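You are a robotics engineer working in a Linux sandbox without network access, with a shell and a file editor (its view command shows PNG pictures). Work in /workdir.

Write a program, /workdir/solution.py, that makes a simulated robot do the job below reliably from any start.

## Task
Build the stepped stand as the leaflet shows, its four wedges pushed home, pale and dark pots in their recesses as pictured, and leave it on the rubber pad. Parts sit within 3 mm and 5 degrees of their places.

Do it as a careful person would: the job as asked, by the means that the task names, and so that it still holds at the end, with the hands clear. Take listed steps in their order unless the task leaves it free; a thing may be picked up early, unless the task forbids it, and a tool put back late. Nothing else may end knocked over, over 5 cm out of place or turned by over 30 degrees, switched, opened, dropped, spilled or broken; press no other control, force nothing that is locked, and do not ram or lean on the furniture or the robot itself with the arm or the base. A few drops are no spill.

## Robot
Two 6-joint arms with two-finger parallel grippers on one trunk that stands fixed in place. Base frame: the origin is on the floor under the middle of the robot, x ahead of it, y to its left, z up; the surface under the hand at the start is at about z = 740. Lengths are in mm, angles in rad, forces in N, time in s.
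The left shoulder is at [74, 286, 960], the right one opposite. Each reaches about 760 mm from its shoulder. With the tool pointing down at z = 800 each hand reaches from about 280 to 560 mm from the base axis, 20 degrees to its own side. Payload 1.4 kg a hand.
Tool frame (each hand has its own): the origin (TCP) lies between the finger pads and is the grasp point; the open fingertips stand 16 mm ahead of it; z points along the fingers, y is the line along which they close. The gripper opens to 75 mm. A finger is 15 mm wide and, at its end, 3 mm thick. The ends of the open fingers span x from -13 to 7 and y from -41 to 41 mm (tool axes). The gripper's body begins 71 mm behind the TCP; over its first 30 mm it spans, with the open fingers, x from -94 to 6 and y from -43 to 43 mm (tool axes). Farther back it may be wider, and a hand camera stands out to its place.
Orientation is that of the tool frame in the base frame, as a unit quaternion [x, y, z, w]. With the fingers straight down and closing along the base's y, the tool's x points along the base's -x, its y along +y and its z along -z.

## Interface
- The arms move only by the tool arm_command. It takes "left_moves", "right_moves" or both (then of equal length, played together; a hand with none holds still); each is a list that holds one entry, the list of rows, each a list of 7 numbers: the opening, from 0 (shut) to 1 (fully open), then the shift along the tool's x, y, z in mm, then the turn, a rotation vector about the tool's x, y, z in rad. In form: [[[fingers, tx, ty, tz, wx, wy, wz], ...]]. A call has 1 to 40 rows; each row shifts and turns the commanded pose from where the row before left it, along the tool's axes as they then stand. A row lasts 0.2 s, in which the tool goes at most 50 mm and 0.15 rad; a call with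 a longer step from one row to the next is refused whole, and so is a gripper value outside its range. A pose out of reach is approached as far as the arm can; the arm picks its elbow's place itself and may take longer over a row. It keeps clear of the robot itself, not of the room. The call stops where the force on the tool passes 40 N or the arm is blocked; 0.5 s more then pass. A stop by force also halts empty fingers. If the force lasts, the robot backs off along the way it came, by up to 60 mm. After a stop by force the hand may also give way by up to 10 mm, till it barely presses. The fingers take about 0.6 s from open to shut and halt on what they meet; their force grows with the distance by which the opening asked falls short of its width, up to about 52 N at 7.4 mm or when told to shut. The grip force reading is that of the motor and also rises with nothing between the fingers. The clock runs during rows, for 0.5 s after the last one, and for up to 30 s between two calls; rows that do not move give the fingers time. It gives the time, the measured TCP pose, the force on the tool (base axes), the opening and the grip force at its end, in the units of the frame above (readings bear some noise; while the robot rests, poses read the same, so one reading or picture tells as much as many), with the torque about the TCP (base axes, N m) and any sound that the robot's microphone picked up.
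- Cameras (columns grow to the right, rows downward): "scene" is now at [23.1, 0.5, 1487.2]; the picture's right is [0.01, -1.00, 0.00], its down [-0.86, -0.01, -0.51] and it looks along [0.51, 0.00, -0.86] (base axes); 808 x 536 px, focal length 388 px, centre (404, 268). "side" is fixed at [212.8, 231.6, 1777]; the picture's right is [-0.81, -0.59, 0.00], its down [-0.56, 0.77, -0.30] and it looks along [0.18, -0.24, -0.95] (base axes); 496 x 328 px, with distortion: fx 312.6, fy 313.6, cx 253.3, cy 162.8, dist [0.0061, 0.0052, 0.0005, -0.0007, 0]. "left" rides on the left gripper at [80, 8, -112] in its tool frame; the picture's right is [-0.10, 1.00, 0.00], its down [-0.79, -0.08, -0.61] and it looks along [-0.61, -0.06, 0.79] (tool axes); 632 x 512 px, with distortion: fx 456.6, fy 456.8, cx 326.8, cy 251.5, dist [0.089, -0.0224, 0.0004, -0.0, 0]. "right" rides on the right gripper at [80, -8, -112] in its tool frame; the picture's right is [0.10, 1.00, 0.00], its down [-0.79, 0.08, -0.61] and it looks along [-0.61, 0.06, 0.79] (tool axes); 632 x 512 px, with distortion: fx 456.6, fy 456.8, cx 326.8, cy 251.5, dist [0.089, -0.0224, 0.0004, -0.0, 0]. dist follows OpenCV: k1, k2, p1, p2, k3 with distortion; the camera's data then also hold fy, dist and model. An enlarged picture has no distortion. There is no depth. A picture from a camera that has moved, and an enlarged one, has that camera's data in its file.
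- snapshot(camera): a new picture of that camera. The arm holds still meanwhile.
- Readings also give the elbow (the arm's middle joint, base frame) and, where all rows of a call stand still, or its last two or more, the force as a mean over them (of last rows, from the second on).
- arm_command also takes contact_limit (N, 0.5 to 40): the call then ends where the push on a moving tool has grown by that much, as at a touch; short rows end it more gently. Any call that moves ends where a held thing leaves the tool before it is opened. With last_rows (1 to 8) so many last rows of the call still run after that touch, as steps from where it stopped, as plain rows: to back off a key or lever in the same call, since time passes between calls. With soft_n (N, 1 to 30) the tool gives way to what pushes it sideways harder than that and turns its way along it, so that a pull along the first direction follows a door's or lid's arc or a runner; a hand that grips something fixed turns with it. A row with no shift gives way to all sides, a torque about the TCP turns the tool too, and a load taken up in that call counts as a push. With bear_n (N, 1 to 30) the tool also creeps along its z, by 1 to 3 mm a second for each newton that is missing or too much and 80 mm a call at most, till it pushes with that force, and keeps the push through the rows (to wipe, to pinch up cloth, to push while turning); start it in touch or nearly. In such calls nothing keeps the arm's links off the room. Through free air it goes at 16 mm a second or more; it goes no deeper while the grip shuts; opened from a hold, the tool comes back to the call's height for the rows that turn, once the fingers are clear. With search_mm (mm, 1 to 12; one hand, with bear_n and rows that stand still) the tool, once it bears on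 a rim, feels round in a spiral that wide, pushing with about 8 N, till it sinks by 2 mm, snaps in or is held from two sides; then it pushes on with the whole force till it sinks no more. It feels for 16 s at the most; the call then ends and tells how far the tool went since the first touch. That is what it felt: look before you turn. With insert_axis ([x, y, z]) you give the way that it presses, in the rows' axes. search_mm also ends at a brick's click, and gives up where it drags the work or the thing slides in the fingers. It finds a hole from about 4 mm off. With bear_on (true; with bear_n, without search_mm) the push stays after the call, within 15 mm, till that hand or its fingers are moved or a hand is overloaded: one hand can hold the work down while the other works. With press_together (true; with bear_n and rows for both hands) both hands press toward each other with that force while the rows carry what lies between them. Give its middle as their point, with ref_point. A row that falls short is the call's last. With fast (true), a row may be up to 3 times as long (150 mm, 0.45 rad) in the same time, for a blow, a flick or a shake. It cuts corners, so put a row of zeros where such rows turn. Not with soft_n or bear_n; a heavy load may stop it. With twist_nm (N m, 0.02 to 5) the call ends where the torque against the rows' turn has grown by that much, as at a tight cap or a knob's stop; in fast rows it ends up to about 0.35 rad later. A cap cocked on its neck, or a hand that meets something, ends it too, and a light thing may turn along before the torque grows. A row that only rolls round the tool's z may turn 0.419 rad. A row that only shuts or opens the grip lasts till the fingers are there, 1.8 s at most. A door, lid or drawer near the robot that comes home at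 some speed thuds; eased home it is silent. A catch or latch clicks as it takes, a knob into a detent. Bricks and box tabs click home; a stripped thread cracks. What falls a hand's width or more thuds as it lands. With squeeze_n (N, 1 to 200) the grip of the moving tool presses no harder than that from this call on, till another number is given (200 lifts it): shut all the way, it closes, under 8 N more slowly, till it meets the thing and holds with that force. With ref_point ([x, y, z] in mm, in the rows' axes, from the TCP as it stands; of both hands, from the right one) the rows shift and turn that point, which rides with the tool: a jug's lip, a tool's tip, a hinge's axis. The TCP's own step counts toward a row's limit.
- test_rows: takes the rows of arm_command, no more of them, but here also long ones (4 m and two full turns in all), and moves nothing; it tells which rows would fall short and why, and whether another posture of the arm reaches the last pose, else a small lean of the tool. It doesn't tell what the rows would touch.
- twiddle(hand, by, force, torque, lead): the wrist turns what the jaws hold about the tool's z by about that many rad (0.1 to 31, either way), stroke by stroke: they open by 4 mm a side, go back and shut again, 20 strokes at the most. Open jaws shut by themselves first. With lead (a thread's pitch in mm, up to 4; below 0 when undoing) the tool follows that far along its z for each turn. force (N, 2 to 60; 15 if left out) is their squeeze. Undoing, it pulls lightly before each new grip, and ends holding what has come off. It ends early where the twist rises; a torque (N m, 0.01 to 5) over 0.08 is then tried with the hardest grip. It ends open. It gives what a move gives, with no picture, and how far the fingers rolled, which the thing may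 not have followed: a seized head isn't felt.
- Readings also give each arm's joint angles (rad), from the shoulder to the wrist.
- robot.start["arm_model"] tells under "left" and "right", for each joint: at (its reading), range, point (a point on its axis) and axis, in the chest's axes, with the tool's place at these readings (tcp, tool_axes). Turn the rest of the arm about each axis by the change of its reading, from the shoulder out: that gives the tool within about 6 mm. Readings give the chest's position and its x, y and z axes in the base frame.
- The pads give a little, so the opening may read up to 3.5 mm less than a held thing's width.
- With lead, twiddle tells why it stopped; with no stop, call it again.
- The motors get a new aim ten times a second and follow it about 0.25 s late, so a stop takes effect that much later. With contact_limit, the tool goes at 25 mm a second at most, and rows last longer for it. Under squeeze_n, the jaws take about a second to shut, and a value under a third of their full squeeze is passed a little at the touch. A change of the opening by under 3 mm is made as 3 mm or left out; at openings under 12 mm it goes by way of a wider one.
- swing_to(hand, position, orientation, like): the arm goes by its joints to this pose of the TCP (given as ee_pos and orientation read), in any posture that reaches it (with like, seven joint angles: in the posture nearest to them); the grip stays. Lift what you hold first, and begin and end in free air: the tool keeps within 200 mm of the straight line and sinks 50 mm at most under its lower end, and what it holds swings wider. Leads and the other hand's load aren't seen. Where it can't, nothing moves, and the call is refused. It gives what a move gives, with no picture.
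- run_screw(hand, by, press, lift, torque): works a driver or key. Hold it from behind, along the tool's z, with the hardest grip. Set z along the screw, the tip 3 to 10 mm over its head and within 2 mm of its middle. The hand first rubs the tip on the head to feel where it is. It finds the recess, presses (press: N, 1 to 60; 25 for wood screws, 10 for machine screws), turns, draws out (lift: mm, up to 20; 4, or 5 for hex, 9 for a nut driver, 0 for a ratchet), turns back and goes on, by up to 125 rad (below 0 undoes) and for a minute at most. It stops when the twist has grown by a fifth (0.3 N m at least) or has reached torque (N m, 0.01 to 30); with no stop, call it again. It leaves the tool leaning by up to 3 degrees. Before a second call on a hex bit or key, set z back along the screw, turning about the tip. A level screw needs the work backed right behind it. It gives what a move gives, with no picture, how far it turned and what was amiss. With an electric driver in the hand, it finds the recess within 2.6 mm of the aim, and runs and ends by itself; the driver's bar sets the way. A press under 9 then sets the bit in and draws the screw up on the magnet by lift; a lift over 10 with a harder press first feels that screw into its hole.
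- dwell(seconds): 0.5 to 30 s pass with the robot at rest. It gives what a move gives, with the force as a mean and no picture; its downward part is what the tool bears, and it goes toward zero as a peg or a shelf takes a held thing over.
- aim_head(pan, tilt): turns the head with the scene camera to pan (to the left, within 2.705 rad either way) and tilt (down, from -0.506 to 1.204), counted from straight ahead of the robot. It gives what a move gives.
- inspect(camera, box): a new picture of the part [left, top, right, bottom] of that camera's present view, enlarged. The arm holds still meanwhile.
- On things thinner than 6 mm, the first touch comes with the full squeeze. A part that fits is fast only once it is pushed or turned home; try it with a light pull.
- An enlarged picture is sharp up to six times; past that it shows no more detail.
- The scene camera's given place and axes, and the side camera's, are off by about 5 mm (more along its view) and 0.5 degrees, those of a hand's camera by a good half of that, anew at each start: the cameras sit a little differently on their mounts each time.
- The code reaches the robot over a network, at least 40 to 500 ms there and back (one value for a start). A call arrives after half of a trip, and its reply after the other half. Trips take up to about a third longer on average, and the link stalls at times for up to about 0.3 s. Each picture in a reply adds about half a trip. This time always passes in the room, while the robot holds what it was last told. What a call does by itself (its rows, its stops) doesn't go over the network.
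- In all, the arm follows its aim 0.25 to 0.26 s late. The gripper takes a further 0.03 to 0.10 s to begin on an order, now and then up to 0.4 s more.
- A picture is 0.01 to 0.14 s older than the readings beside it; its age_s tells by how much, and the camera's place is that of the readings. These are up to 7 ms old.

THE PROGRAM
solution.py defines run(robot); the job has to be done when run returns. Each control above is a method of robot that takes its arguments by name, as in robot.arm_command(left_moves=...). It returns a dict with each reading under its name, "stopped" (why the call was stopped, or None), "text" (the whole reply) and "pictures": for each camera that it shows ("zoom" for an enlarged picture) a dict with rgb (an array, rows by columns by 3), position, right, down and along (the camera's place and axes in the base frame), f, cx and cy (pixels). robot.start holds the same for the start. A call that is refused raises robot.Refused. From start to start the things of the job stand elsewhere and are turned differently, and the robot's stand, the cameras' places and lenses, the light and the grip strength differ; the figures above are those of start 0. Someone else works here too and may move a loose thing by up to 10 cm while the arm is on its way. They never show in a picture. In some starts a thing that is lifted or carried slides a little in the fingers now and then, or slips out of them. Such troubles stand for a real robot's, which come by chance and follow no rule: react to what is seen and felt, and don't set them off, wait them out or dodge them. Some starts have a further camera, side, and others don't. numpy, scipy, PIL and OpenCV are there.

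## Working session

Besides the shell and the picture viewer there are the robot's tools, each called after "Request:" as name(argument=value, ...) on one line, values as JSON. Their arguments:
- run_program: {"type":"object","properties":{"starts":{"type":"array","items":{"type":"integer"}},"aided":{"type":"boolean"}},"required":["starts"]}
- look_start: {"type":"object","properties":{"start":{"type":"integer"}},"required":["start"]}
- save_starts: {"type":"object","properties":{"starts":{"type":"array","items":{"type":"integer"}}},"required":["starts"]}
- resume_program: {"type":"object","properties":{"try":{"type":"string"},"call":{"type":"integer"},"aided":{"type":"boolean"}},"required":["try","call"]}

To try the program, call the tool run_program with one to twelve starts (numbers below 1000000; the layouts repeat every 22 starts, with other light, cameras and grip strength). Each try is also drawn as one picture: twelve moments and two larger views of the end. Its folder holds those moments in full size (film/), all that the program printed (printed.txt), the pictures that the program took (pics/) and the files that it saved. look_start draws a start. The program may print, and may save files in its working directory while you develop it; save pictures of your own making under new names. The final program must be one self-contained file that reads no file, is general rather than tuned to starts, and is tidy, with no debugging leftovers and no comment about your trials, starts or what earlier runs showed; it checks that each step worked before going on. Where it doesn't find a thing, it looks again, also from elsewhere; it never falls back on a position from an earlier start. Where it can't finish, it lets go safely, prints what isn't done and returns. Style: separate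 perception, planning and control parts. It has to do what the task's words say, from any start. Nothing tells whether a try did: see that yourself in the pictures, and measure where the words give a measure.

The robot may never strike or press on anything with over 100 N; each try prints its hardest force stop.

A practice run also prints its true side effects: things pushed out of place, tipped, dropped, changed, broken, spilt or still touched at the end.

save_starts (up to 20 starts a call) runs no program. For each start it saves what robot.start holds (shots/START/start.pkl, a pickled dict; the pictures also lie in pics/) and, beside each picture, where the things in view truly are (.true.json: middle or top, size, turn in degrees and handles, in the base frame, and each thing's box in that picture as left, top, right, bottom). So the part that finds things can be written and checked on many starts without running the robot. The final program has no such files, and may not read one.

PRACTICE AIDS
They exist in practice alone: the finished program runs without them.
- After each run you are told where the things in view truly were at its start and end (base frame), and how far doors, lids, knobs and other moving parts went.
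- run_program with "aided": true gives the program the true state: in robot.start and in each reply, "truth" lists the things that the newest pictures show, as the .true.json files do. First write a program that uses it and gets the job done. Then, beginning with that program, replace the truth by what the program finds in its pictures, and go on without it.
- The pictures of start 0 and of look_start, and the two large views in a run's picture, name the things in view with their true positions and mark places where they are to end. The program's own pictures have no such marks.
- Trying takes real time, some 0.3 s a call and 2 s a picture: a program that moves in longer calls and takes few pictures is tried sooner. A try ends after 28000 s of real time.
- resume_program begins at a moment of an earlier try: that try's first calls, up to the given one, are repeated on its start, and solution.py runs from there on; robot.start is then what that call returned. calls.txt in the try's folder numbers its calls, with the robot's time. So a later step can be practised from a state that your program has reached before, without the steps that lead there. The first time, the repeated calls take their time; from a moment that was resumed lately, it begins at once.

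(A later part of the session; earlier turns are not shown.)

Request:
run_program(starts=[224,225,226,227,228,229,230,231,232,233], aided=false)

```text
start 224: the program ran to its end; ended at 2024 s after 1099 calls; force stops 0; side effects: none; picture: runs/071_start224/film.png
truly, at the start (base frame, mm): rubber pad top [415.0, 0.0, 744.0], turned -90.0 degrees; stepped side board middle [399.0, -179.0, 847.0], turned 0.0 degrees; stepped side board middle [399.0, -231.0, 847.0], turned 0.0 degrees; tenoned stretcher middle [576.0, 254.0, 746.0], turned -89.0 degrees; tenoned stretcher middle [626.0, 274.0, 746.0], turned -90.0 degrees; wedge middle [570.0, -259.0, 765.0], turned 0.0 degrees; wedge middle [570.0, -293.0, 765.0], turned 0.0 degrees; wedge middle [570.0, -327.0, 765.0], turned 0.0 degrees; wedge middle [570.0, -361.0, 765.0], turned 0.0 degrees; step shelf middle [313.0, 268.0, 745.0], turned -90.0 degrees; pale little pot middle [377.0, -361.0, 768.0], turned 75.0 degrees; dark little pot middle [287.0, -316.0, 768.0], turned 53.0 degrees; step shelf middle [409.0, 265.0, 745.0], turned -93.0 degrees; dark little pot middle [582.0, -157.0, 768.0], turned -27.0 degrees; pale little pot middle [710.0, -237.0, 768.0], turned -124.0 degrees; step shelf middle [498.0, 277.0, 745.0], turned -89.0 degrees
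truly, at the end (base frame, mm): rubber pad top [415.0, 0.0, 744.0], turned -90.0 degrees; stepped side board middle [410.0, -111.0, 847.0], turned 1.0 degrees; stepped side board middle [408.0, 60.0, 847.0], turned 1.0 degrees; tenoned stretcher middle [469.0, -25.0, 772.0], turned -89.0 degrees; tenoned stretcher middle [344.0, -26.0, 772.0], turned -89.0 degrees; wedge middle [345.0, -126.0, 778.0], turned 90.0 degrees; wedge middle [343.0, 74.0, 777.0], turned -89.0 degrees; wedge middle [470.0, -125.0, 777.0], turned -90.0 degrees; wedge middle [468.0, 75.0, 778.0], turned -87.0 degrees; step shelf middle [335.0, -26.0, 807.0], turned -89.0 degrees; pale little pot middle [335.0, 15.0, 835.0], turned 91.0 degrees; dark little pot middle [395.0, 14.0, 867.0], turned 91.0 degrees; step shelf middle [396.0, -26.0, 839.0], turned -89.0 degrees; dark little pot middle [458.0, -65.0, 899.0], turned -90.0 degrees; pale little pot middle [457.0, 16.0, 899.0], turned -89.0 degrees; step shelf middle [458.0, -25.0, 871.0], turned -90.0 degrees
The stand is built.

start 225: the program ran to its end; ended at 1689 s after 1103 calls; force stops 0; side effects: none; picture: runs/071_start225/film.png
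truly, at the start (base frame, mm): rubber pad top [365.0, -50.0, 744.0], turned -90.0 degrees; stepped side board middle [350.0, -229.0, 847.0], turned 0.0 degrees; stepped side board middle [350.0, -281.0, 847.0], turned 0.0 degrees; tenoned stretcher middle [523.0, 224.0, 746.0], turned -87.0 degrees; tenoned stretcher middle [589.0, 196.0, 746.0], turned -89.0 degrees; wedge middle [520.0, -309.0, 765.0], turned 0.0 degrees; wedge middle [520.0, -343.0, 765.0], turned 0.0 degrees; wedge middle [520.0, -377.0, 765.0], turned 0.0 degrees; wedge middle [520.0, -411.0, 765.0], turned 0.0 degrees; step shelf middle [272.0, 215.0, 745.0], turned -89.0 degrees; pale little pot middle [517.0, -239.0, 768.0], turned -29.0 degrees; dark little pot middle [265.0, -463.0, 768.0], turned 173.0 degrees; step shelf middle [360.0, 223.0, 745.0], turned -89.0 degrees; dark little pot middle [639.0, -312.0, 768.0], turned -27.0 degrees; pale little pot middle [387.0, -395.0, 768.0], turned -32.0 degrees; step shelf middle [441.0, 212.0, 745.0], turned -90.0 degrees
truly, at the end (base frame, mm): rubber pad top [365.0, -50.0, 744.0], turned -90.0 degrees; stepped side board middle [353.0, -149.0, 847.0], turned 3.0 degrees; stepped side board middle [346.0, 22.0, 846.0], turned 3.0 degrees; tenoned stretcher middle [409.0, -61.0, 772.0], turned -87.0 degrees; tenoned stretcher middle [285.0, -66.0, 772.0], turned -87.0 degrees; wedge middle [289.0, -166.0, 778.0], turned 93.0 degrees; wedge middle [281.0, 33.0, 778.0], turned -86.0 degrees; wedge middle [413.0, -161.0, 777.0], turned -87.0 degrees; wedge middle [405.0, 39.0, 778.0], turned -86.0 degrees; step shelf middle [337.0, -64.0, 839.0], turned -88.0 degrees; pale little pot middle [338.0, -104.0, 867.0], turned -87.0 degrees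; dark little pot middle [399.0, -101.0, 899.0], turned -88.0 degrees; step shelf middle [398.0, -61.0, 871.0], turned -88.0 degrees; dark little pot middle [336.0, -23.0, 867.0], turned 2.0 degrees; pale little pot middle [273.0, -27.0, 835.0], turned 2.0 degrees; step shelf middle [275.0, -66.0, 807.0], turned -88.0 degrees
The stand is built.

start 226: the program ran to its end; ended at 1602 s after 880 calls; force stops 0; side effects: none; picture: runs/071_start226/film.png
truly, at the start (base frame, mm): rubber pad top [365.0, 0.0, 744.0], turned -90.0 degrees; stepped side board middle [350.0, -179.0, 847.0], turned 0.0 degrees; stepped side board middle [350.0, -231.0, 847.0], turned 0.0 degrees; tenoned stretcher middle [522.0, 248.0, 746.0], turned -87.0 degrees; tenoned stretcher middle [577.0, 299.0, 746.0], turned -91.0 degrees; wedge middle [520.0, -259.0, 765.0], turned 0.0 degrees; wedge middle [520.0, -293.0, 765.0], turned 0.0 degrees; wedge middle [520.0, -327.0, 765.0], turned 0.0 degrees; wedge middle [520.0, -361.0, 765.0], turned 0.0 degrees; step shelf middle [246.0, 261.0, 745.0], turned -91.0 degrees; pale little pot middle [549.0, -188.0, 768.0], turned -72.0 degrees; dark little pot middle [262.0, -300.0, 768.0], turned 67.0 degrees; step shelf middle [352.0, 260.0, 745.0], turned -91.0 degrees; dark little pot middle [613.0, -289.0, 768.0], turned 17.0 degrees; pale little pot middle [358.0, -325.0, 768.0], turned -67.0 degrees; step shelf middle [441.0, 292.0, 745.0], turned -96.0 degrees
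truly, at the end (base frame, mm): rubber pad top [365.0, 0.0, 744.0], turned -90.0 degrees; stepped side board middle [356.0, -105.0, 847.0], turned 1.0 degrees; stepped side board middle [353.0, 66.0, 846.0], turned 1.0 degrees; tenoned stretcher middle [414.0, -19.0, 772.0], turned -89.0 degrees; tenoned stretcher middle [290.0, -21.0, 772.0], turned -89.0 degrees; wedge middle [292.0, -121.0, 778.0], turned 89.0 degrees; wedge middle [288.0, 79.0, 779.0], turned -88.0 degrees; wedge middle [416.0, -119.0, 777.0], turned -89.0 degrees; wedge middle [412.0, 81.0, 778.0], turned -88.0 degrees; step shelf middle [342.0, -20.0, 839.0], turned -89.0 degrees; pale little pot middle [549.0, -188.0, 768.0], turned -72.0 degrees; dark little pot middle [262.0, -300.0, 768.0], turned 67.0 degrees; step shelf middle [280.0, -21.0, 807.0], turned -89.0 degrees; dark little pot middle [613.0, -289.0, 768.0], turned 17.0 degrees; pale little pot middle [358.0, -325.0, 768.0], turned -67.0 degrees; step shelf middle [404.0, -19.0, 871.0], turned 91.0 degrees
Stopped: a place is out of reach. Not done: the sign, the pots, the last check.

start 227: the program ran to its end; ended at 1853 s after 1104 calls; force stops 0; side effects: none; picture: runs/071_start227/film.png
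truly, at the start (base frame, mm): rubber pad top [415.0, 0.0, 744.0], turned -90.0 degrees; stepped side board middle [399.0, -179.0, 847.0], turned 0.0 degrees; stepped side board middle [399.0, -231.0, 847.0], turned 0.0 degrees; tenoned stretcher middle [567.0, 265.0, 746.0], turned -90.0 degrees; tenoned stretcher middle [621.0, 272.0, 746.0], turned -93.0 degrees; wedge middle [570.0, -259.0, 765.0], turned 0.0 degrees; wedge middle [570.0, -293.0, 765.0], turned 0.0 degrees; wedge middle [570.0, -327.0, 765.0], turned 0.0 degrees; wedge middle [570.0, -361.0, 765.0], turned 0.0 degrees; step shelf middle [315.0, 262.0, 745.0], turned -90.0 degrees; pale little pot middle [307.0, -285.0, 768.0], turned -104.0 degrees; dark little pot middle [319.0, -389.0, 768.0], turned -15.0 degrees; step shelf middle [403.0, 262.0, 745.0], turned -90.0 degrees; dark little pot middle [389.0, -309.0, 768.0], turned -79.0 degrees; pale little pot middle [571.0, -187.0, 768.0], turned 27.0 degrees; step shelf middle [485.0, 274.0, 745.0], turned -94.0 degrees
truly, at the end (base frame, mm): stepped side board middle [410.0, -104.0, 847.0], turned 3.0 degrees; stepped side board middle [403.0, 67.0, 846.0], turned 3.0 degrees; tenoned stretcher middle [466.0, -16.0, 772.0], turned -87.0 degrees; tenoned stretcher middle [342.0, -22.0, 772.0], turned -87.0 degrees; wedge middle [346.0, -122.0, 778.0], turned 92.0 degrees; wedge middle [337.0, 78.0, 777.0], turned -87.0 degrees; wedge middle [470.0, -116.0, 778.0], turned -88.0 degrees; wedge middle [461.0, 84.0, 779.0], turned -86.0 degrees; step shelf middle [332.0, -22.0, 807.0], turned -88.0 degrees; pale little pot middle [395.0, -59.0, 867.0], turned -87.0 degrees; dark little pot middle [456.0, -57.0, 899.0], turned 92.0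 degrees; step shelf middle [394.0, -19.0, 839.0], turned -88.0 degrees; dark little pot middle [392.0, 20.0, 867.0], turned -88.0 degrees; pale little pot middle [330.0, 18.0, 835.0], turned 2.0 degrees; step shelf middle [455.0, -17.0, 871.0], turned -88.0 degrees; pale little pot middle [454.0, 23.0, 899.0], turned 3.0 degrees
The stand is built.

start 228: the program ran to its end; ended at 1662 s after 1097 calls; force stops 0; side effects: none; picture: runs/071_start228/film.png
truly, at the start (base frame, mm): rubber pad top [415.0, 0.0, 744.0], turned -90.0 degrees; stepped side board middle [399.0, -179.0, 847.0], turned 0.0 degrees; stepped side board middle [399.0, -231.0, 847.0], turned 0.0 degrees; tenoned stretcher middle [569.0, 252.0, 746.0], turned -88.0 degrees; tenoned stretcher middle [629.0, 254.0, 746.0], turned -90.0 degrees; wedge middle [570.0, -259.0, 765.0], turned 0.0 degrees; wedge middle [570.0, -293.0, 765.0], turned 0.0 degrees; wedge middle [570.0, -327.0, 765.0], turned 0.0 degrees; wedge middle [570.0, -361.0, 765.0], turned 0.0 degrees; step shelf middle [314.0, 260.0, 745.0], turned -90.0 degrees; pale little pot middle [323.0, -298.0, 768.0], turned 44.0 degrees; dark little pot middle [317.0, -396.0, 768.0], turned -92.0 degrees; step shelf middle [414.0, 266.0, 745.0], turned -90.0 degrees; dark little pot middle [429.0, -301.0, 768.0], turned -67.0 degrees; pale little pot middle [394.0, -383.0, 768.0], turned -77.0 degrees; step shelf middle [498.0, 261.0, 745.0], turned -88.0 degrees
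truly, at the end (base frame, mm): rubber pad top [415.0, 0.0, 744.0], turned -90.0 degrees; stepped side board middle [403.0, -104.0, 846.0], turned 0.0 degrees; stepped side board middle [403.0, 68.0, 846.0], turned 0.0 degrees; tenoned stretcher middle [462.0, -18.0, 772.0], turned -90.0 degrees; tenoned stretcher middle [339.0, -18.0, 772.0], turned -90.0 degrees; wedge middle [338.0, -118.0, 778.0], turned 89.0 degrees; wedge middle [338.0, 82.0, 777.0], turned -89.0 degrees; wedge middle [462.0, -118.0, 778.0], turned -90.0 degrees; wedge middle [462.0, 82.0, 779.0], turned -89.0 degrees; step shelf middle [390.0, -18.0, 839.0], turned -90.0 degrees; pale little pot middle [329.0, 22.0, 835.0], turned 90.0 degrees; dark little pot middle [389.0, 23.0, 867.0], turned 0.0 degrees; step shelf middle [329.0, -19.0, 807.0], turned -90.0 degrees; dark little pot middle [329.0, -58.0, 835.0], turned -90.0 degrees; pale little pot middle [451.0, 21.0, 899.0], turned -1.0 degrees; step shelf middle [452.0, -19.0, 871.0], turned -90.0 degrees
The stand is built.

start 229: the program ran to its end; ended at 1725 s after 1164 calls; force stops 0; side effects: none; picture: runs/071_start229/film.png
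truly, at the start (base frame, mm): rubber pad top [365.0, -50.0, 744.0], turned -90.0 degrees; stepped side board middle [349.0, -229.0, 847.0], turned 0.0 degrees; stepped side board middle [349.0, -281.0, 847.0], turned 0.0 degrees; tenoned stretcher middle [518.0, 220.0, 746.0], turned -89.0 degrees; tenoned stretcher middle [587.0, 158.0, 746.0], turned -87.0 degrees; wedge middle [520.0, -309.0, 765.0], turned 0.0 degrees; wedge middle [520.0, -343.0, 765.0], turned 0.0 degrees; wedge middle [520.0, -377.0, 765.0], turned 0.0 degrees; wedge middle [520.0, -411.0, 765.0], turned 0.0 degrees; step shelf middle [277.0, 212.0, 745.0], turned -90.0 degrees; pale little pot middle [331.0, -331.0, 768.0], turned -9.0 degrees; dark little pot middle [239.0, -341.0, 768.0], turned -83.0 degrees; step shelf middle [358.0, 210.0, 745.0], turned -87.0 degrees; dark little pot middle [587.0, -359.0, 768.0], turned -89.0 degrees; pale little pot middle [408.0, -434.0, 768.0], turned 117.0 degrees; step shelf middle [443.0, 223.0, 745.0], turned -89.0 degrees
truly, at the end (base frame, mm): stepped side board middle [353.0, -158.0, 846.0], turned 0.0 degrees; stepped side board middle [353.0, 14.0, 846.0], turned 0.0 degrees; tenoned stretcher middle [412.0, -71.0, 772.0], turned -90.0 degrees; tenoned stretcher middle [288.0, -72.0, 772.0], turned -90.0 degrees; wedge middle [287.0, 28.0, 778.0], turned -89.0 degrees; wedge middle [413.0, -172.0, 781.0], turned -90.0 degrees; wedge middle [411.0, 29.0, 779.0], turned -88.0 degrees; step shelf middle [278.0, -72.0, 807.0], turned -90.0 degrees; pale little pot middle [340.0, -112.0, 867.0], turned 91.0 degrees; dark little pot middle [278.0, -112.0, 835.0], turned 0.0 degrees; step shelf middle [339.0, -73.0, 839.0], turned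 -90.0 degrees; dark little pot middle [339.0, -32.0, 867.0], turned -90.0 degrees; pale little pot middle [402.0, -31.0, 899.0], turned 180.0 degrees; step shelf middle [402.0, -72.0, 871.0], turned -90.0 degrees; pale little pot middle [277.0, -32.0, 835.0], turned -89.0 degrees; dark little pot middle [403.0, -111.0, 899.0], turned -180.0 degrees
The stand is built.

start 230: the program ran to its end; ended at 1941 s after 1106 calls; force stops 0; side effects: none; picture: runs/071_start230/film.png
truly, at the start (base frame, mm): rubber pad top [415.0, -50.0, 744.0], turned -90.0 degrees; stepped side board middle [399.0, -229.0, 847.0], turned 0.0 degrees; stepped side board middle [399.0, -281.0, 847.0], turned 0.0 degrees; tenoned stretcher middle [557.0, 102.0, 746.0], turned 89.0 degrees; tenoned stretcher middle [651.0, 254.0, 746.0], turned -87.0 degrees; wedge middle [570.0, -309.0, 765.0], turned 0.0 degrees; wedge middle [570.0, -343.0, 765.0], turned 0.0 degrees; wedge middle [570.0, -377.0, 765.0], turned 0.0 degrees; step shelf middle [323.0, 210.0, 745.0], turned -87.0 degrees; pale little pot middle [313.0, -376.0, 768.0], turned 46.0 degrees; dark little pot middle [307.0, -465.0, 768.0], turned -101.0 degrees; step shelf middle [413.0, 210.0, 745.0], turned -88.0 degrees; dark little pot middle [702.0, -420.0, 768.0], turned 166.0 degrees; pale little pot middle [395.0, -427.0, 768.0], turned -107.0 degrees; step shelf middle [494.0, 232.0, 745.0], turned -90.0 degrees; pale little pot middle [485.0, -377.0, 768.0], turned 68.0 degrees
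truly, at the end (base frame, mm): stepped side board middle [407.0, -152.0, 846.0], turned 2.0 degrees; stepped side board middle [402.0, 19.0, 847.0], turned 2.0 degrees; tenoned stretcher middle [464.0, -65.0, 772.0], turned 92.0 degrees; tenoned stretcher middle [339.0, -68.0, 772.0], turned -88.0 degrees; wedge middle [342.0, -168.0, 779.0], turned 90.0 degrees; wedge middle [337.0, 31.0, 778.0], turned -87.0 degrees; wedge middle [467.0, -165.0, 777.0], turned -88.0 degrees; wedge middle [461.0, 35.0, 778.0], turned -88.0 degrees; step shelf middle [330.0, -69.0, 807.0], turned -88.0 degrees; pale little pot middle [330.0, -29.0, 835.0], turned 92.0 degrees; dark little pot middle [455.0, -105.0, 899.0], turned 2.0 degrees; step shelf middle [392.0, -67.0, 839.0], turned -88.0 degrees; dark little pot middle [392.0, -27.0, 867.0], turned -178.0 degrees; pale little pot middle [452.0, -25.0, 899.0], turned 2.0 degrees; step shelf middle [453.0, -65.0, 871.0], turned -88.0 degrees; pale little pot middle [393.0, -107.0, 867.0], turned 92.0 degrees
The stand is built.

start 231: the program ran to its end; ended at 1757 s after 1090 calls; force stops 0; side effects: none; picture: runs/071_start231/film.png
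truly, at the start (base frame, mm): rubber pad top [415.0, 0.0, 744.0], turned -90.0 degrees; stepped side board middle [399.0, -179.0, 847.0], turned 0.0 degrees; stepped side board middle [399.0, -231.0, 847.0], turned 0.0 degrees; tenoned stretcher middle [570.0, 251.0, 746.0], turned -90.0 degrees; tenoned stretcher middle [641.0, 313.0, 746.0], turned -93.0 degrees; wedge middle [570.0, -259.0, 765.0], turned 0.0 degrees; wedge middle [570.0, -293.0, 765.0], turned 0.0 degrees; wedge middle [570.0, -327.0, 765.0], turned 0.0 degrees; wedge middle [570.0, -361.0, 765.0], turned 0.0 degrees; step shelf middle [307.0, 271.0, 745.0], turned -85.0 degrees; pale little pot middle [295.0, -314.0, 768.0], turned -76.0 degrees; dark little pot middle [285.0, -396.0, 768.0], turned -140.0 degrees; step shelf middle [403.0, 262.0, 745.0], turned -90.0 degrees; dark little pot middle [401.0, -377.0, 768.0], turned 66.0 degrees; pale little pot middle [721.0, -379.0, 768.0], turned -23.0 degrees; step shelf middle [497.0, 269.0, 745.0], turned -85.0 degrees
truly, at the end (base frame, mm): rubber pad top [415.0, 0.0, 744.0], turned -90.0 degrees; stepped side board middle [402.0, -105.0, 846.0], turned 0.0 degrees; stepped side board middle [403.0, 67.0, 846.0], turned 0.0 degrees; tenoned stretcher middle [462.0, -19.0, 772.0], turned -90.0 degrees; tenoned stretcher middle [338.0, -18.0, 772.0], turned -90.0 degrees; wedge middle [338.0, -119.0, 779.0], turned 89.0 degrees; wedge middle [338.0, 82.0, 779.0], turned -89.0 degrees; wedge middle [462.0, -119.0, 778.0], turned -91.0 degrees; wedge middle [462.0, 81.0, 778.0], turned -88.0 degrees; step shelf middle [389.0, -19.0, 839.0], turned -90.0 degrees; pale little pot middle [389.0, -60.0, 867.0], turned 0.0 degrees; dark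 little pot middle [452.0, -59.0, 899.0], turned -90.0 degrees; step shelf middle [329.0, -19.0, 807.0], turned -90.0 degrees; dark little pot middle [390.0, 21.0, 867.0], turned 90.0 degrees; pale little pot middle [452.0, 20.0, 899.0], turned 0.0 degrees; step shelf middle [452.0, -19.0, 871.0], turned -90.0 degrees
The stand is built.

start 232: the program ran to its end; ended at 1902 s after 1155 calls; force stops 0; side effects: none; picture: runs/071_start232/film.png
truly, at the start (base frame, mm): rubber pad top [415.0, -50.0, 744.0], turned -90.0 degrees; stepped side board middle [399.0, -229.0, 847.0], turned 0.0 degrees; stepped side board middle [399.0, -281.0, 847.0], turned 0.0 degrees; tenoned stretcher middle [573.0, 209.0, 746.0], turned -93.0 degrees; tenoned stretcher middle [629.0, 215.0, 746.0], turned -90.0 degrees; wedge middle [570.0, -309.0, 765.0], turned 0.0 degrees; wedge middle [570.0, -343.0, 765.0], turned 0.0 degrees; wedge middle [570.0, -411.0, 765.0], turned 0.0 degrees; step shelf middle [311.0, 222.0, 745.0], turned -87.0 degrees; pale little pot middle [380.0, -372.0, 768.0], turned -85.0 degrees; dark little pot middle [293.0, -399.0, 768.0], turned -113.0 degrees; step shelf middle [410.0, 225.0, 745.0], turned -91.0 degrees; dark little pot middle [567.0, -462.0, 768.0], turned -108.0 degrees; pale little pot middle [475.0, -443.0, 768.0], turned -167.0 degrees; step shelf middle [491.0, 212.0, 745.0], turned -90.0 degrees; pale little pot middle [643.0, -236.0, 768.0], turned 52.0 degrees
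truly, at the end (base frame, mm): rubber pad top [415.0, -50.0, 744.0], turned -90.0 degrees; stepped side board middle [407.0, -150.0, 847.0], turned 1.0 degrees; stepped side board middle [403.0, 21.0, 846.0], turned 1.0 degrees; tenoned stretcher middle [464.0, -63.0, 772.0], turned -89.0 degrees; tenoned stretcher middle [340.0, -66.0, 772.0], turned -89.0 degrees; wedge middle [342.0, -166.0, 778.0], turned 90.0 degrees; wedge middle [338.0, 34.0, 777.0], turned -88.0 degrees; wedge middle [466.0, -163.0, 777.0], turned -89.0 degrees; wedge middle [461.0, 37.0, 779.0], turned -86.0 degrees; step shelf middle [331.0, -67.0, 807.0], turned -89.0 degrees; pale little pot middle [330.0, -27.0, 835.0], turned -89.0 degrees; dark little pot middle [333.0, -107.0, 835.0], turned 1.0 degrees; step shelf middle [455.0, -64.0, 871.0], turned -89.0 degrees; dark little pot middle [456.0, -103.0, 899.0], turned 1.0 degrees; pale little pot middle [392.0, -105.0, 867.0], turned -88.0 degrees; step shelf middle [392.0, -65.0, 839.0], turned -89.0 degrees
The stand is built.

start 233: the program ran to its end; ended at 1705 s after 1138 calls; force stops 0; side effects: none; picture: runs/071_start233/film.png
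truly, at the start (base frame, mm): rubber pad top [365.0, -100.0, 744.0], turned -90.0 degrees; stepped side board middle [349.0, -279.0, 847.0], turned 0.0 degrees; stepped side board middle [349.0, -331.0, 847.0], turned 0.0 degrees; tenoned stretcher middle [503.0, 162.0, 746.0], turned -89.0 degrees; tenoned stretcher middle [570.0, 178.0, 746.0], turned -92.0 degrees; wedge middle [520.0, -359.0, 765.0], turned 0.0 degrees; wedge middle [520.0, -393.0, 765.0], turned 0.0 degrees; wedge middle [520.0, -427.0, 765.0], turned 0.0 degrees; wedge middle [520.0, -461.0, 765.0], turned 0.0 degrees; step shelf middle [265.0, 162.0, 745.0], turned -90.0 degrees; pale little pot middle [241.0, -402.0, 768.0], turned -93.0 degrees; dark little pot middle [271.0, -483.0, 768.0], turned -88.0 degrees; step shelf middle [364.0, 166.0, 745.0], turned -92.0 degrees; dark little pot middle [387.0, -472.0, 768.0], turned -1.0 degrees; pale little pot middle [363.0, -395.0, 768.0], turned 143.0 degrees; step shelf middle [441.0, 162.0, 745.0], turned -90.0 degrees
truly, at the end (base frame, mm): rubber pad top [365.0, -100.0, 744.0], turned -90.0 degrees; stepped side board middle [347.0, -201.0, 846.0], turned 0.0 degrees; stepped side board middle [349.0, -30.0, 846.0], turned 0.0 degrees; tenoned stretcher middle [408.0, -116.0, 772.0], turned -90.0 degrees; tenoned stretcher middle [284.0, -115.0, 772.0], turned -90.0 degrees; wedge middle [283.0, -215.0, 779.0], turned 89.0 degrees; wedge middle [284.0, -15.0, 779.0], turned -90.0 degrees; wedge middle [407.0, -216.0, 778.0], turned -91.0 degrees; wedge middle [408.0, -16.0, 779.0], turned -89.0 degrees; step shelf middle [274.0, -115.0, 807.0], turned -91.0 degrees; pale little pot middle [397.0, -76.0, 899.0], turned -1.0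 degrees; dark little pot middle [336.0, -75.0, 867.0], turned -1.0 degrees; step shelf middle [335.0, -116.0, 839.0], turned -90.0 degrees; dark little pot middle [273.0, -156.0, 835.0], turned 89.0 degrees; pale little pot middle [275.0, -75.0, 835.0], turned 179.0 degrees; step shelf middle [397.0, -116.0, 871.0], turned -90.0 degrees
The stand is built.
```

```bash
cd /workdir; cp solution.py old/solution_071.py; ls runs/071_start226; cat runs/071_start226/printed.txt; tail -12 runs/071_start226/calls.txt | cut -c1-200
```

```text
calls.txt
film
film.png
pics
printed.txt
solution.py
Stopped: a place is out of reach. Not done: the sign, the pots, the last check.
869 1585.4 s inspect
870 1587.5 s arm_command
871 1589.0 s arm_command
872 1590.4 s arm_command
873 1592.0 s arm_command
874 1592.4 s inspect
875 1593.6 s inspect
876 1595.7 s arm_command
877 1597.2 s arm_command
878 1598.6 s arm_command
879 1600.0 s arm_command
880 1601.4 s arm_command
```

View /workdir/runs/071_start226/film.png

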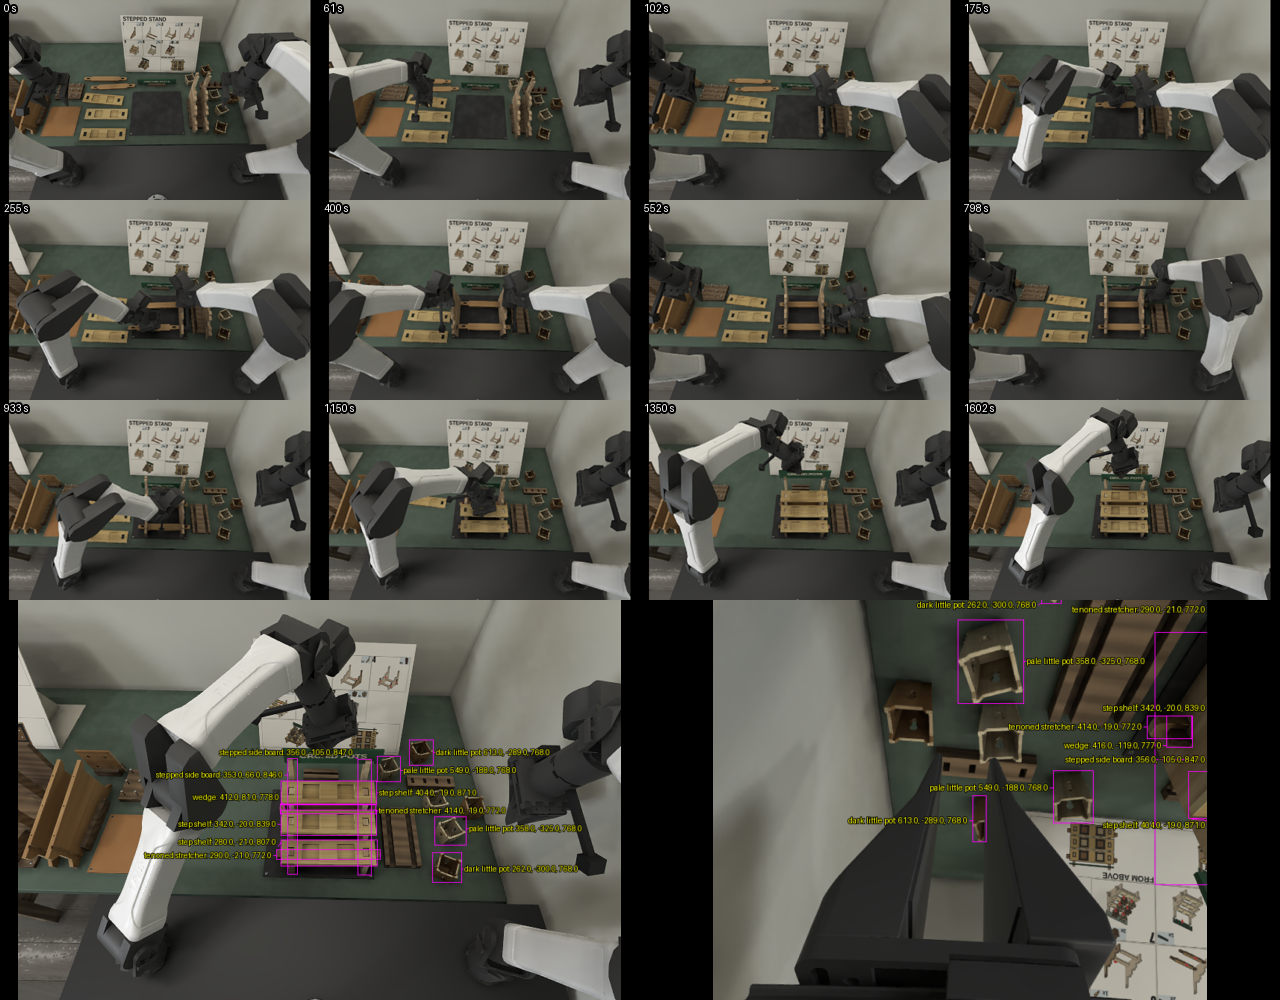

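View /workdir/runs/071_start229/film.png

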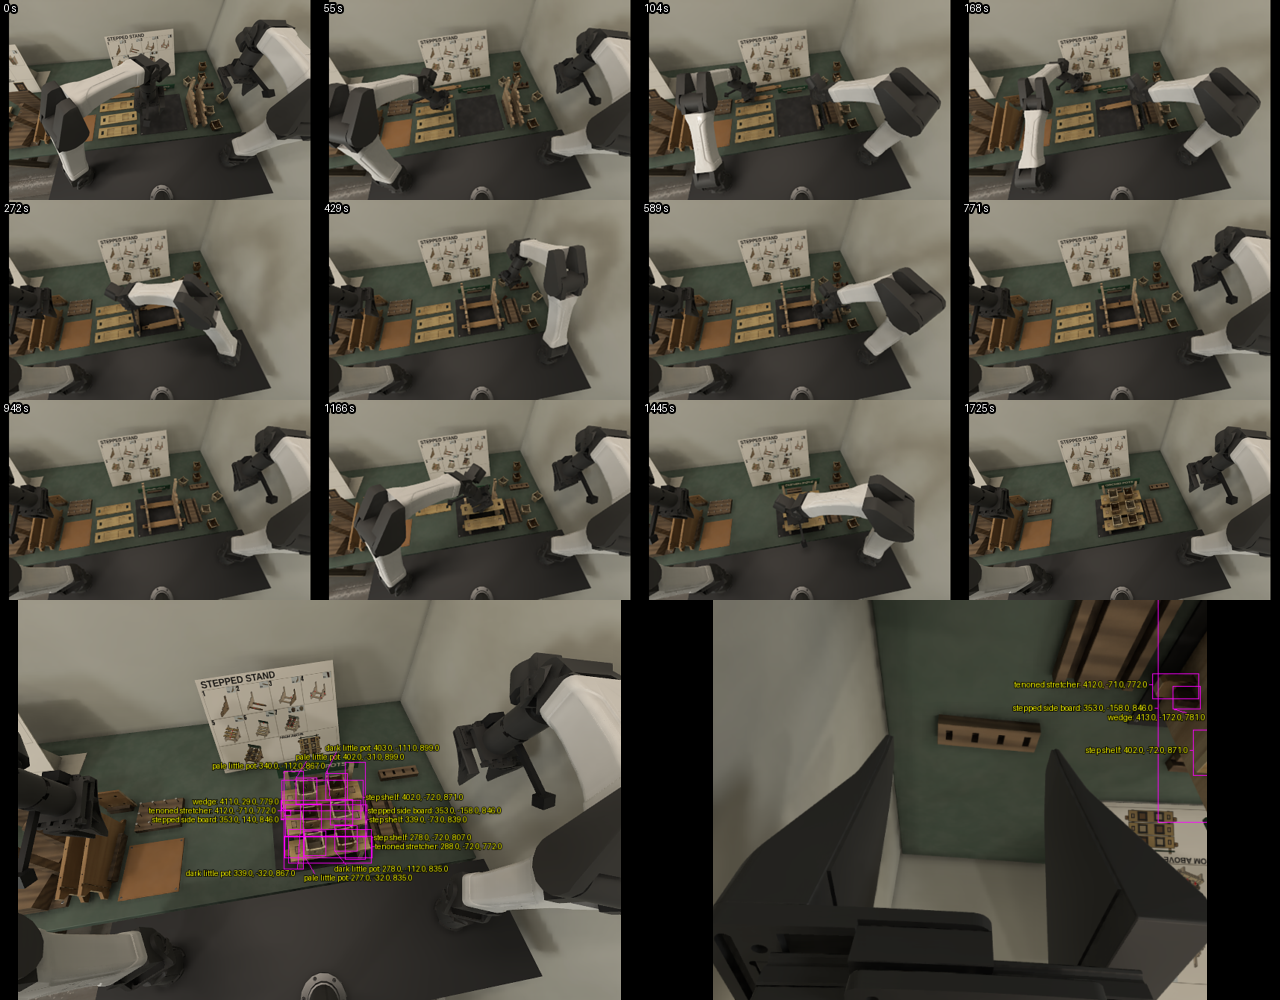

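```bash
cd /workdir; cat tools/score2.py | head -40; cat tools/replay.py | head -60; awk '$2>1270' runs/071_start226/calls.txt | awk '{printf "%s:%s%s ",$1,int($2),substr($4,1,1)}'; echo; sed -n '/    def insert(/,/    def measure(/p' src/i_hands.py | head -150
```

```text
"""score2.py: scores end states given as lines 'start|pad x y|kind x y z yaw;...' on stdin"""
import sys,numpy as np
for line in sys.stdin:
    if '|' not in line: continue
    name,pad,rest=line.strip().split('|'); pad=np.array(pad.split(),float)
    T=[(e.split()[0],np.array(e.split()[1:4],float),float(e.split()[4])) for e in rest.split(';')]
    B=sorted((p for k,p,_ in T if k=='b'),key=lambda c:c[1])
    y=(B[1]-B[0])*(1,1,0); span=np.linalg.norm(y); y/=span; R=np.array([np.cross(y,(0,0,1)),y,(0,0,1)]); o=(B[0]+B[1])/2*(1,1,0)+(0,0,744)
    yaw=np.degrees(np.arctan2(-y[0],y[1]))
    S=list(zip((-74.5,-12.5,49.5),(58,90,122)))
    goals={'t':[(x,0,27.6) for x in (-64.5,59.5)],'w':[(x,s*100,34) for x in (-64.5,59.5) for s in (1,-1)],'s':[(x,0,z+5) for x,z in S],
     'p':[(x,s*40,z+33.5) for (x,z),s in zip(S,(1,-1,1))],'d':[(x,-s*40,z+33.5) for (x,z),s in zip(S,(1,-1,1))]}
    worst={}; turn=0
    for k,p,a in T:
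        if k=='b': continue
        q=R@(p-o); e=min(np.linalg.norm(q-g) for g in goals[k]); worst[k]=max(worst.get(k,0),e); turn=max(turn,abs((a-yaw+45)%90-45))
    feet=np.array([o+R.T@np.array([x,s*92,0]) for x in (-103,103) for s in (1,-1)])[:,:2]-pad
    print(name,'span %.0f'%span,' '.join('%s %.1f'%kv for kv in worst.items()),'turn %.1f'%turn,'pad margin %.0f'%(np.array((125,135))-np.abs(feet)).min())
"""Feeds a run's recorded replies to the present code, from one of its saved states on."""
from dev import *
import os
class End(Exception): pass
class Replay:
    def __init__(s, run, call):
        s.dir='/workdir/runs/'+run; s.log=[]
        with open(s.dir+'/replies.pkl','rb') as f:
            while f.peek(1): s.log.append(pickle.load(f))
        files=sorted((p for p in glob.glob(s.dir+'/pics/*.png') if not os.path.basename(p).startswith('000')),key=lambda p:int(os.path.basename(p).split('_')[0]))
        for (n,name,r),p in zip([l for l in s.log if l[2]['pictures']][::-1],files[::-1]): r['file']=p
        s.log=[l for l in s.log if l[0]>call]; s.n=call; s.job=None; s.until=10**6
    def next(s,name):
        while s.log and s.log[0][0]<=s.until:
            if name=='arm_command' and s.log[0][1]!=name and s.last: return s.last
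            s.n,kind,r=s.log.pop(0)
            if not r['pictures']: s.last=r
            if kind==name:
                for p in r['pictures'].values(): p['rgb']=cv2.imread(r['file'])[...,::-1].copy()
                return r
            if not r['pictures']:
                for a in s.job.rig.arms: a.take_in(r)
        raise End()
    last=None
    class Refused(Exception): pass
    def arm_command(s,**k): return s.next('arm_command')
    def aim_head(s,**k): return s.next('aim_head')
    def snapshot(s,camera): return s.next(camera)
    def inspect(s,camera,box): return s.next(camera)
import builtins; builtins.TRUE=lambda w:''
def replay(run,call,until=10**6,verbose=True):
    Job.note=Hands.note=Frame.note=lambda self,*a:None
    r=Replay(run,call); r.until=until; r.job=job=load_state(r.dir+'/state_%d.pkl'%call,r)
    if verbose: Job.note=Hands.note=Frame.note=lambda self,*a:print(r.n,*[('%.2f'%v if isinstance(v,float) else v) for v in a])
    return job
def say(fit): print('  '+' '.join('%d/%.2f'%fit.support(view=v) for v in fit.views[:3]),'|','; '.join('%s %d/%.2f d%s %s'%(b.name,*fit.support(b),d[:3],np.degrees(d[3:])) for b,d in list(zip(fit.free,fit.state.reshape(-1,6)))[:3]))
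np.set_printoptions(precision=1)
680:1272a 681:1272s 682:1273i 683:1277a 684:1279a 685:1281a 686:1283a 687:1285a 688:1285s 689:1286i 690:1289a 691:1290a 692:1293a 693:1293s 694:1294i 695:1301a 696:1302i 697:1314a 698:1315s 699:1317a 700:1319a 701:1319s 702:1322a 703:1324a 704:1325a 705:1327a 706:1328a 707:1330a 708:1331a 709:1333a 710:1334s 711:1339a 712:1341a 713:1342s 714:1342i 715:1343i 716:1348a 717:1350a 718:1352a 719:1353s 720:1353i 721:1357a 722:1359a 723:1361a 724:1363a 725:1365a 726:1365s 727:1366i 728:1369a 729:1371a 730:1372s 731:1372i 732:1376a 733:1376s 734:1377i 735:1381a 736:1381s 737:1382i 738:1385a 739:1387a 740:1389a 741:1389s 742:1390i 743:1393a 744:1395a 745:1396s 746:1396i 747:1400a 748:1401s 749:1401i 750:1405a 751:1405s 752:1406i 753:1410a 754:1410s 755:1411i 756:1414a 757:1416a 758:1416s 759:1417i 760:1420a 761:1421a 762:1423a 763:1425a 764:1427a 765:1428s 766:1428i 767:1432a 768:1432s 769:1433i 770:1437a 771:1437s 772:1438i 773:1442a 774:1442s 775:1443i 776:1446a 777:1447s 778:1447i 779:1451a 780:1451s 781:1452i 782:1456a 783:1457a 784:1458s 785:1458i 786:1461a 787:1464a 788:1464s 789:1465i 790:1469a 791:1470s 792:1470i 793:1474a 794:1474s 795:1475i 796:1479a 797:1479s 798:1480i 799:1484a 800:1484s 801:1485i 802:1489a 803:1489s 804:1490i 805:1493a 806:1495a 807:1495s 808:1496i 809:1499a 810:1501a 811:1503a 812:1504s 813:1505i 814:1507s 815:1508i 816:1511a 817:1512s 818:1513i 819:1516a 820:1517s 821:1518i 822:1521a 823:1522a 824:1524a 825:1525a 826:1526i 827:1527i 828:1529a 829:1531a 830:1532a 831:1533a 832:1534i 833:1535i 834:1537a 835:1539a 836:1540a 837:1542a 838:1542i 839:1544i 840:1546a 841:1547a 842:1549a 843:1550a 844:1551i 845:1552i 846:1554a 847:1555a 848:1557a 849:1558a 850:1559i 851:1560i 852:1562a 853:1564a 854:1565a 855:1567a 856:1567i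 857:1568i 858:1571a 859:1572a 860:1573a 861:1575a 862:1575i 863:1577i 864:1579a 865:1580a 866:1582a 867:1583a 868:1584i 869:1585i 870:1587a 871:1589a 872:1590a 873:1592a 874:1592i 875:1593i 876:1595a 877:1597a 878:1598a 879:1600a 880:1601a 
    def insert(self, arm, joint, measure):
        """Lines the held part up by sight and pushes it home; where it stays on the rim, tries again a little aside."""
        self.bring(arm, joint.path(-5), joint.point, 2.0)
        tries = (0, 1), (0, 1.2), (1, 1.2), (-1, 1.2), (2, 1.2), (-2, 1.2), (0, 1.5), (1, 1.5), (-1, 1.5)
        for side, vigour in tries[:joint.tries]:
            offset = 1.2 * side * joint.play[0] * joint.across + (vigour > 1) * joint.lee
            self.line_up(arm, joint, measure, offset)
            if self.seat(arm, joint, measure, offset, vigour):
                return
            if joint.depth(arm.held) > joint.entered:
                arm.retreat(-joint.way * (joint.depth(arm.held) + 4))
            self.bring(arm, joint.path(-6), joint.point, 2.5)
        raise Trouble("the %s does not go into its place" % arm.held.name)

    def set_down(self, arm, T, tipped=np.eye(4)):
        """Sets the held part on a level surface, perhaps still tipped, and lets it settle between the fingers."""
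        part, low = arm.held, T @ tipped
        self.carry(arm, lambda: shifted(low, Z * 14), lambda: self.measure(arm))
        self.bring(arm, shifted(low, Z * 4))
        self.measure(arm)
        self.bring(arm, shifted(low, Z * 3))
        arm.load = None
        arm.glide([self.tool_for(arm, shifted(low, -Z * 2))], 0.1)
        self.let_go(arm, gently=True)
        settled = part.T @ inv(tipped)
        part.T = pose((*settled[:2, 3], T[2, 3]), rot(Z * yaw_of(settled @ inv(T))) @ T[:3, :3])
        part.doubt = resting_doubt(part.shape, T)
        part.surprise = 3 * part.doubt
        self.sight(arm, part)

    def let_go(self, arm, parent=None, way=Z * HOVER, gently=False):
        part = arm.held
        arm.relax()
        part.attach(parent)
        arm.held, part.surprise = None, spread(2, 2)
        if gently:
            arm.set_fingers(arm.grasp.width + 5.5)
        arm.set_fingers(arm.grasp.opening)
        arm.retreat(way)

    def lay_aside(self, arm):
        """Frees a hand. What it holds aloft goes back to where it was taken or else down onto what is below."""
        def height():
            return corners_of([arm.held])[:, 2].min() - TABLE_Z

        with contextlib.suppress(Trouble):
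            if height() > 12:
                self.withdraw(arm)
                self.set_down(arm, arm.source)
        if arm.held:
            arm.sink(max(0, height() - 4))
            self.let_go(arm)

    def forget(self, arm):
        """Gives up a part that has left the hand; it has most likely dropped back into its place, or straight down."""
        part, arm.held = arm.held, None
        part.attach(None)
        arm.relax()
        arm.set_fingers(arm.grasp.opening)
        arm.retreat(Z * 20)
        if np.linalg.norm((part.T - arm.source)[:2, 3]) < 8:
            part.T = arm.source
        else:
            level = pose((*part.T[:2, 3], TABLE_Z - part.shape.low[2]), rot(Z * yaw_of(part.T)))
            part.T = bedded(part.shape, level, [self.world.pad])
```

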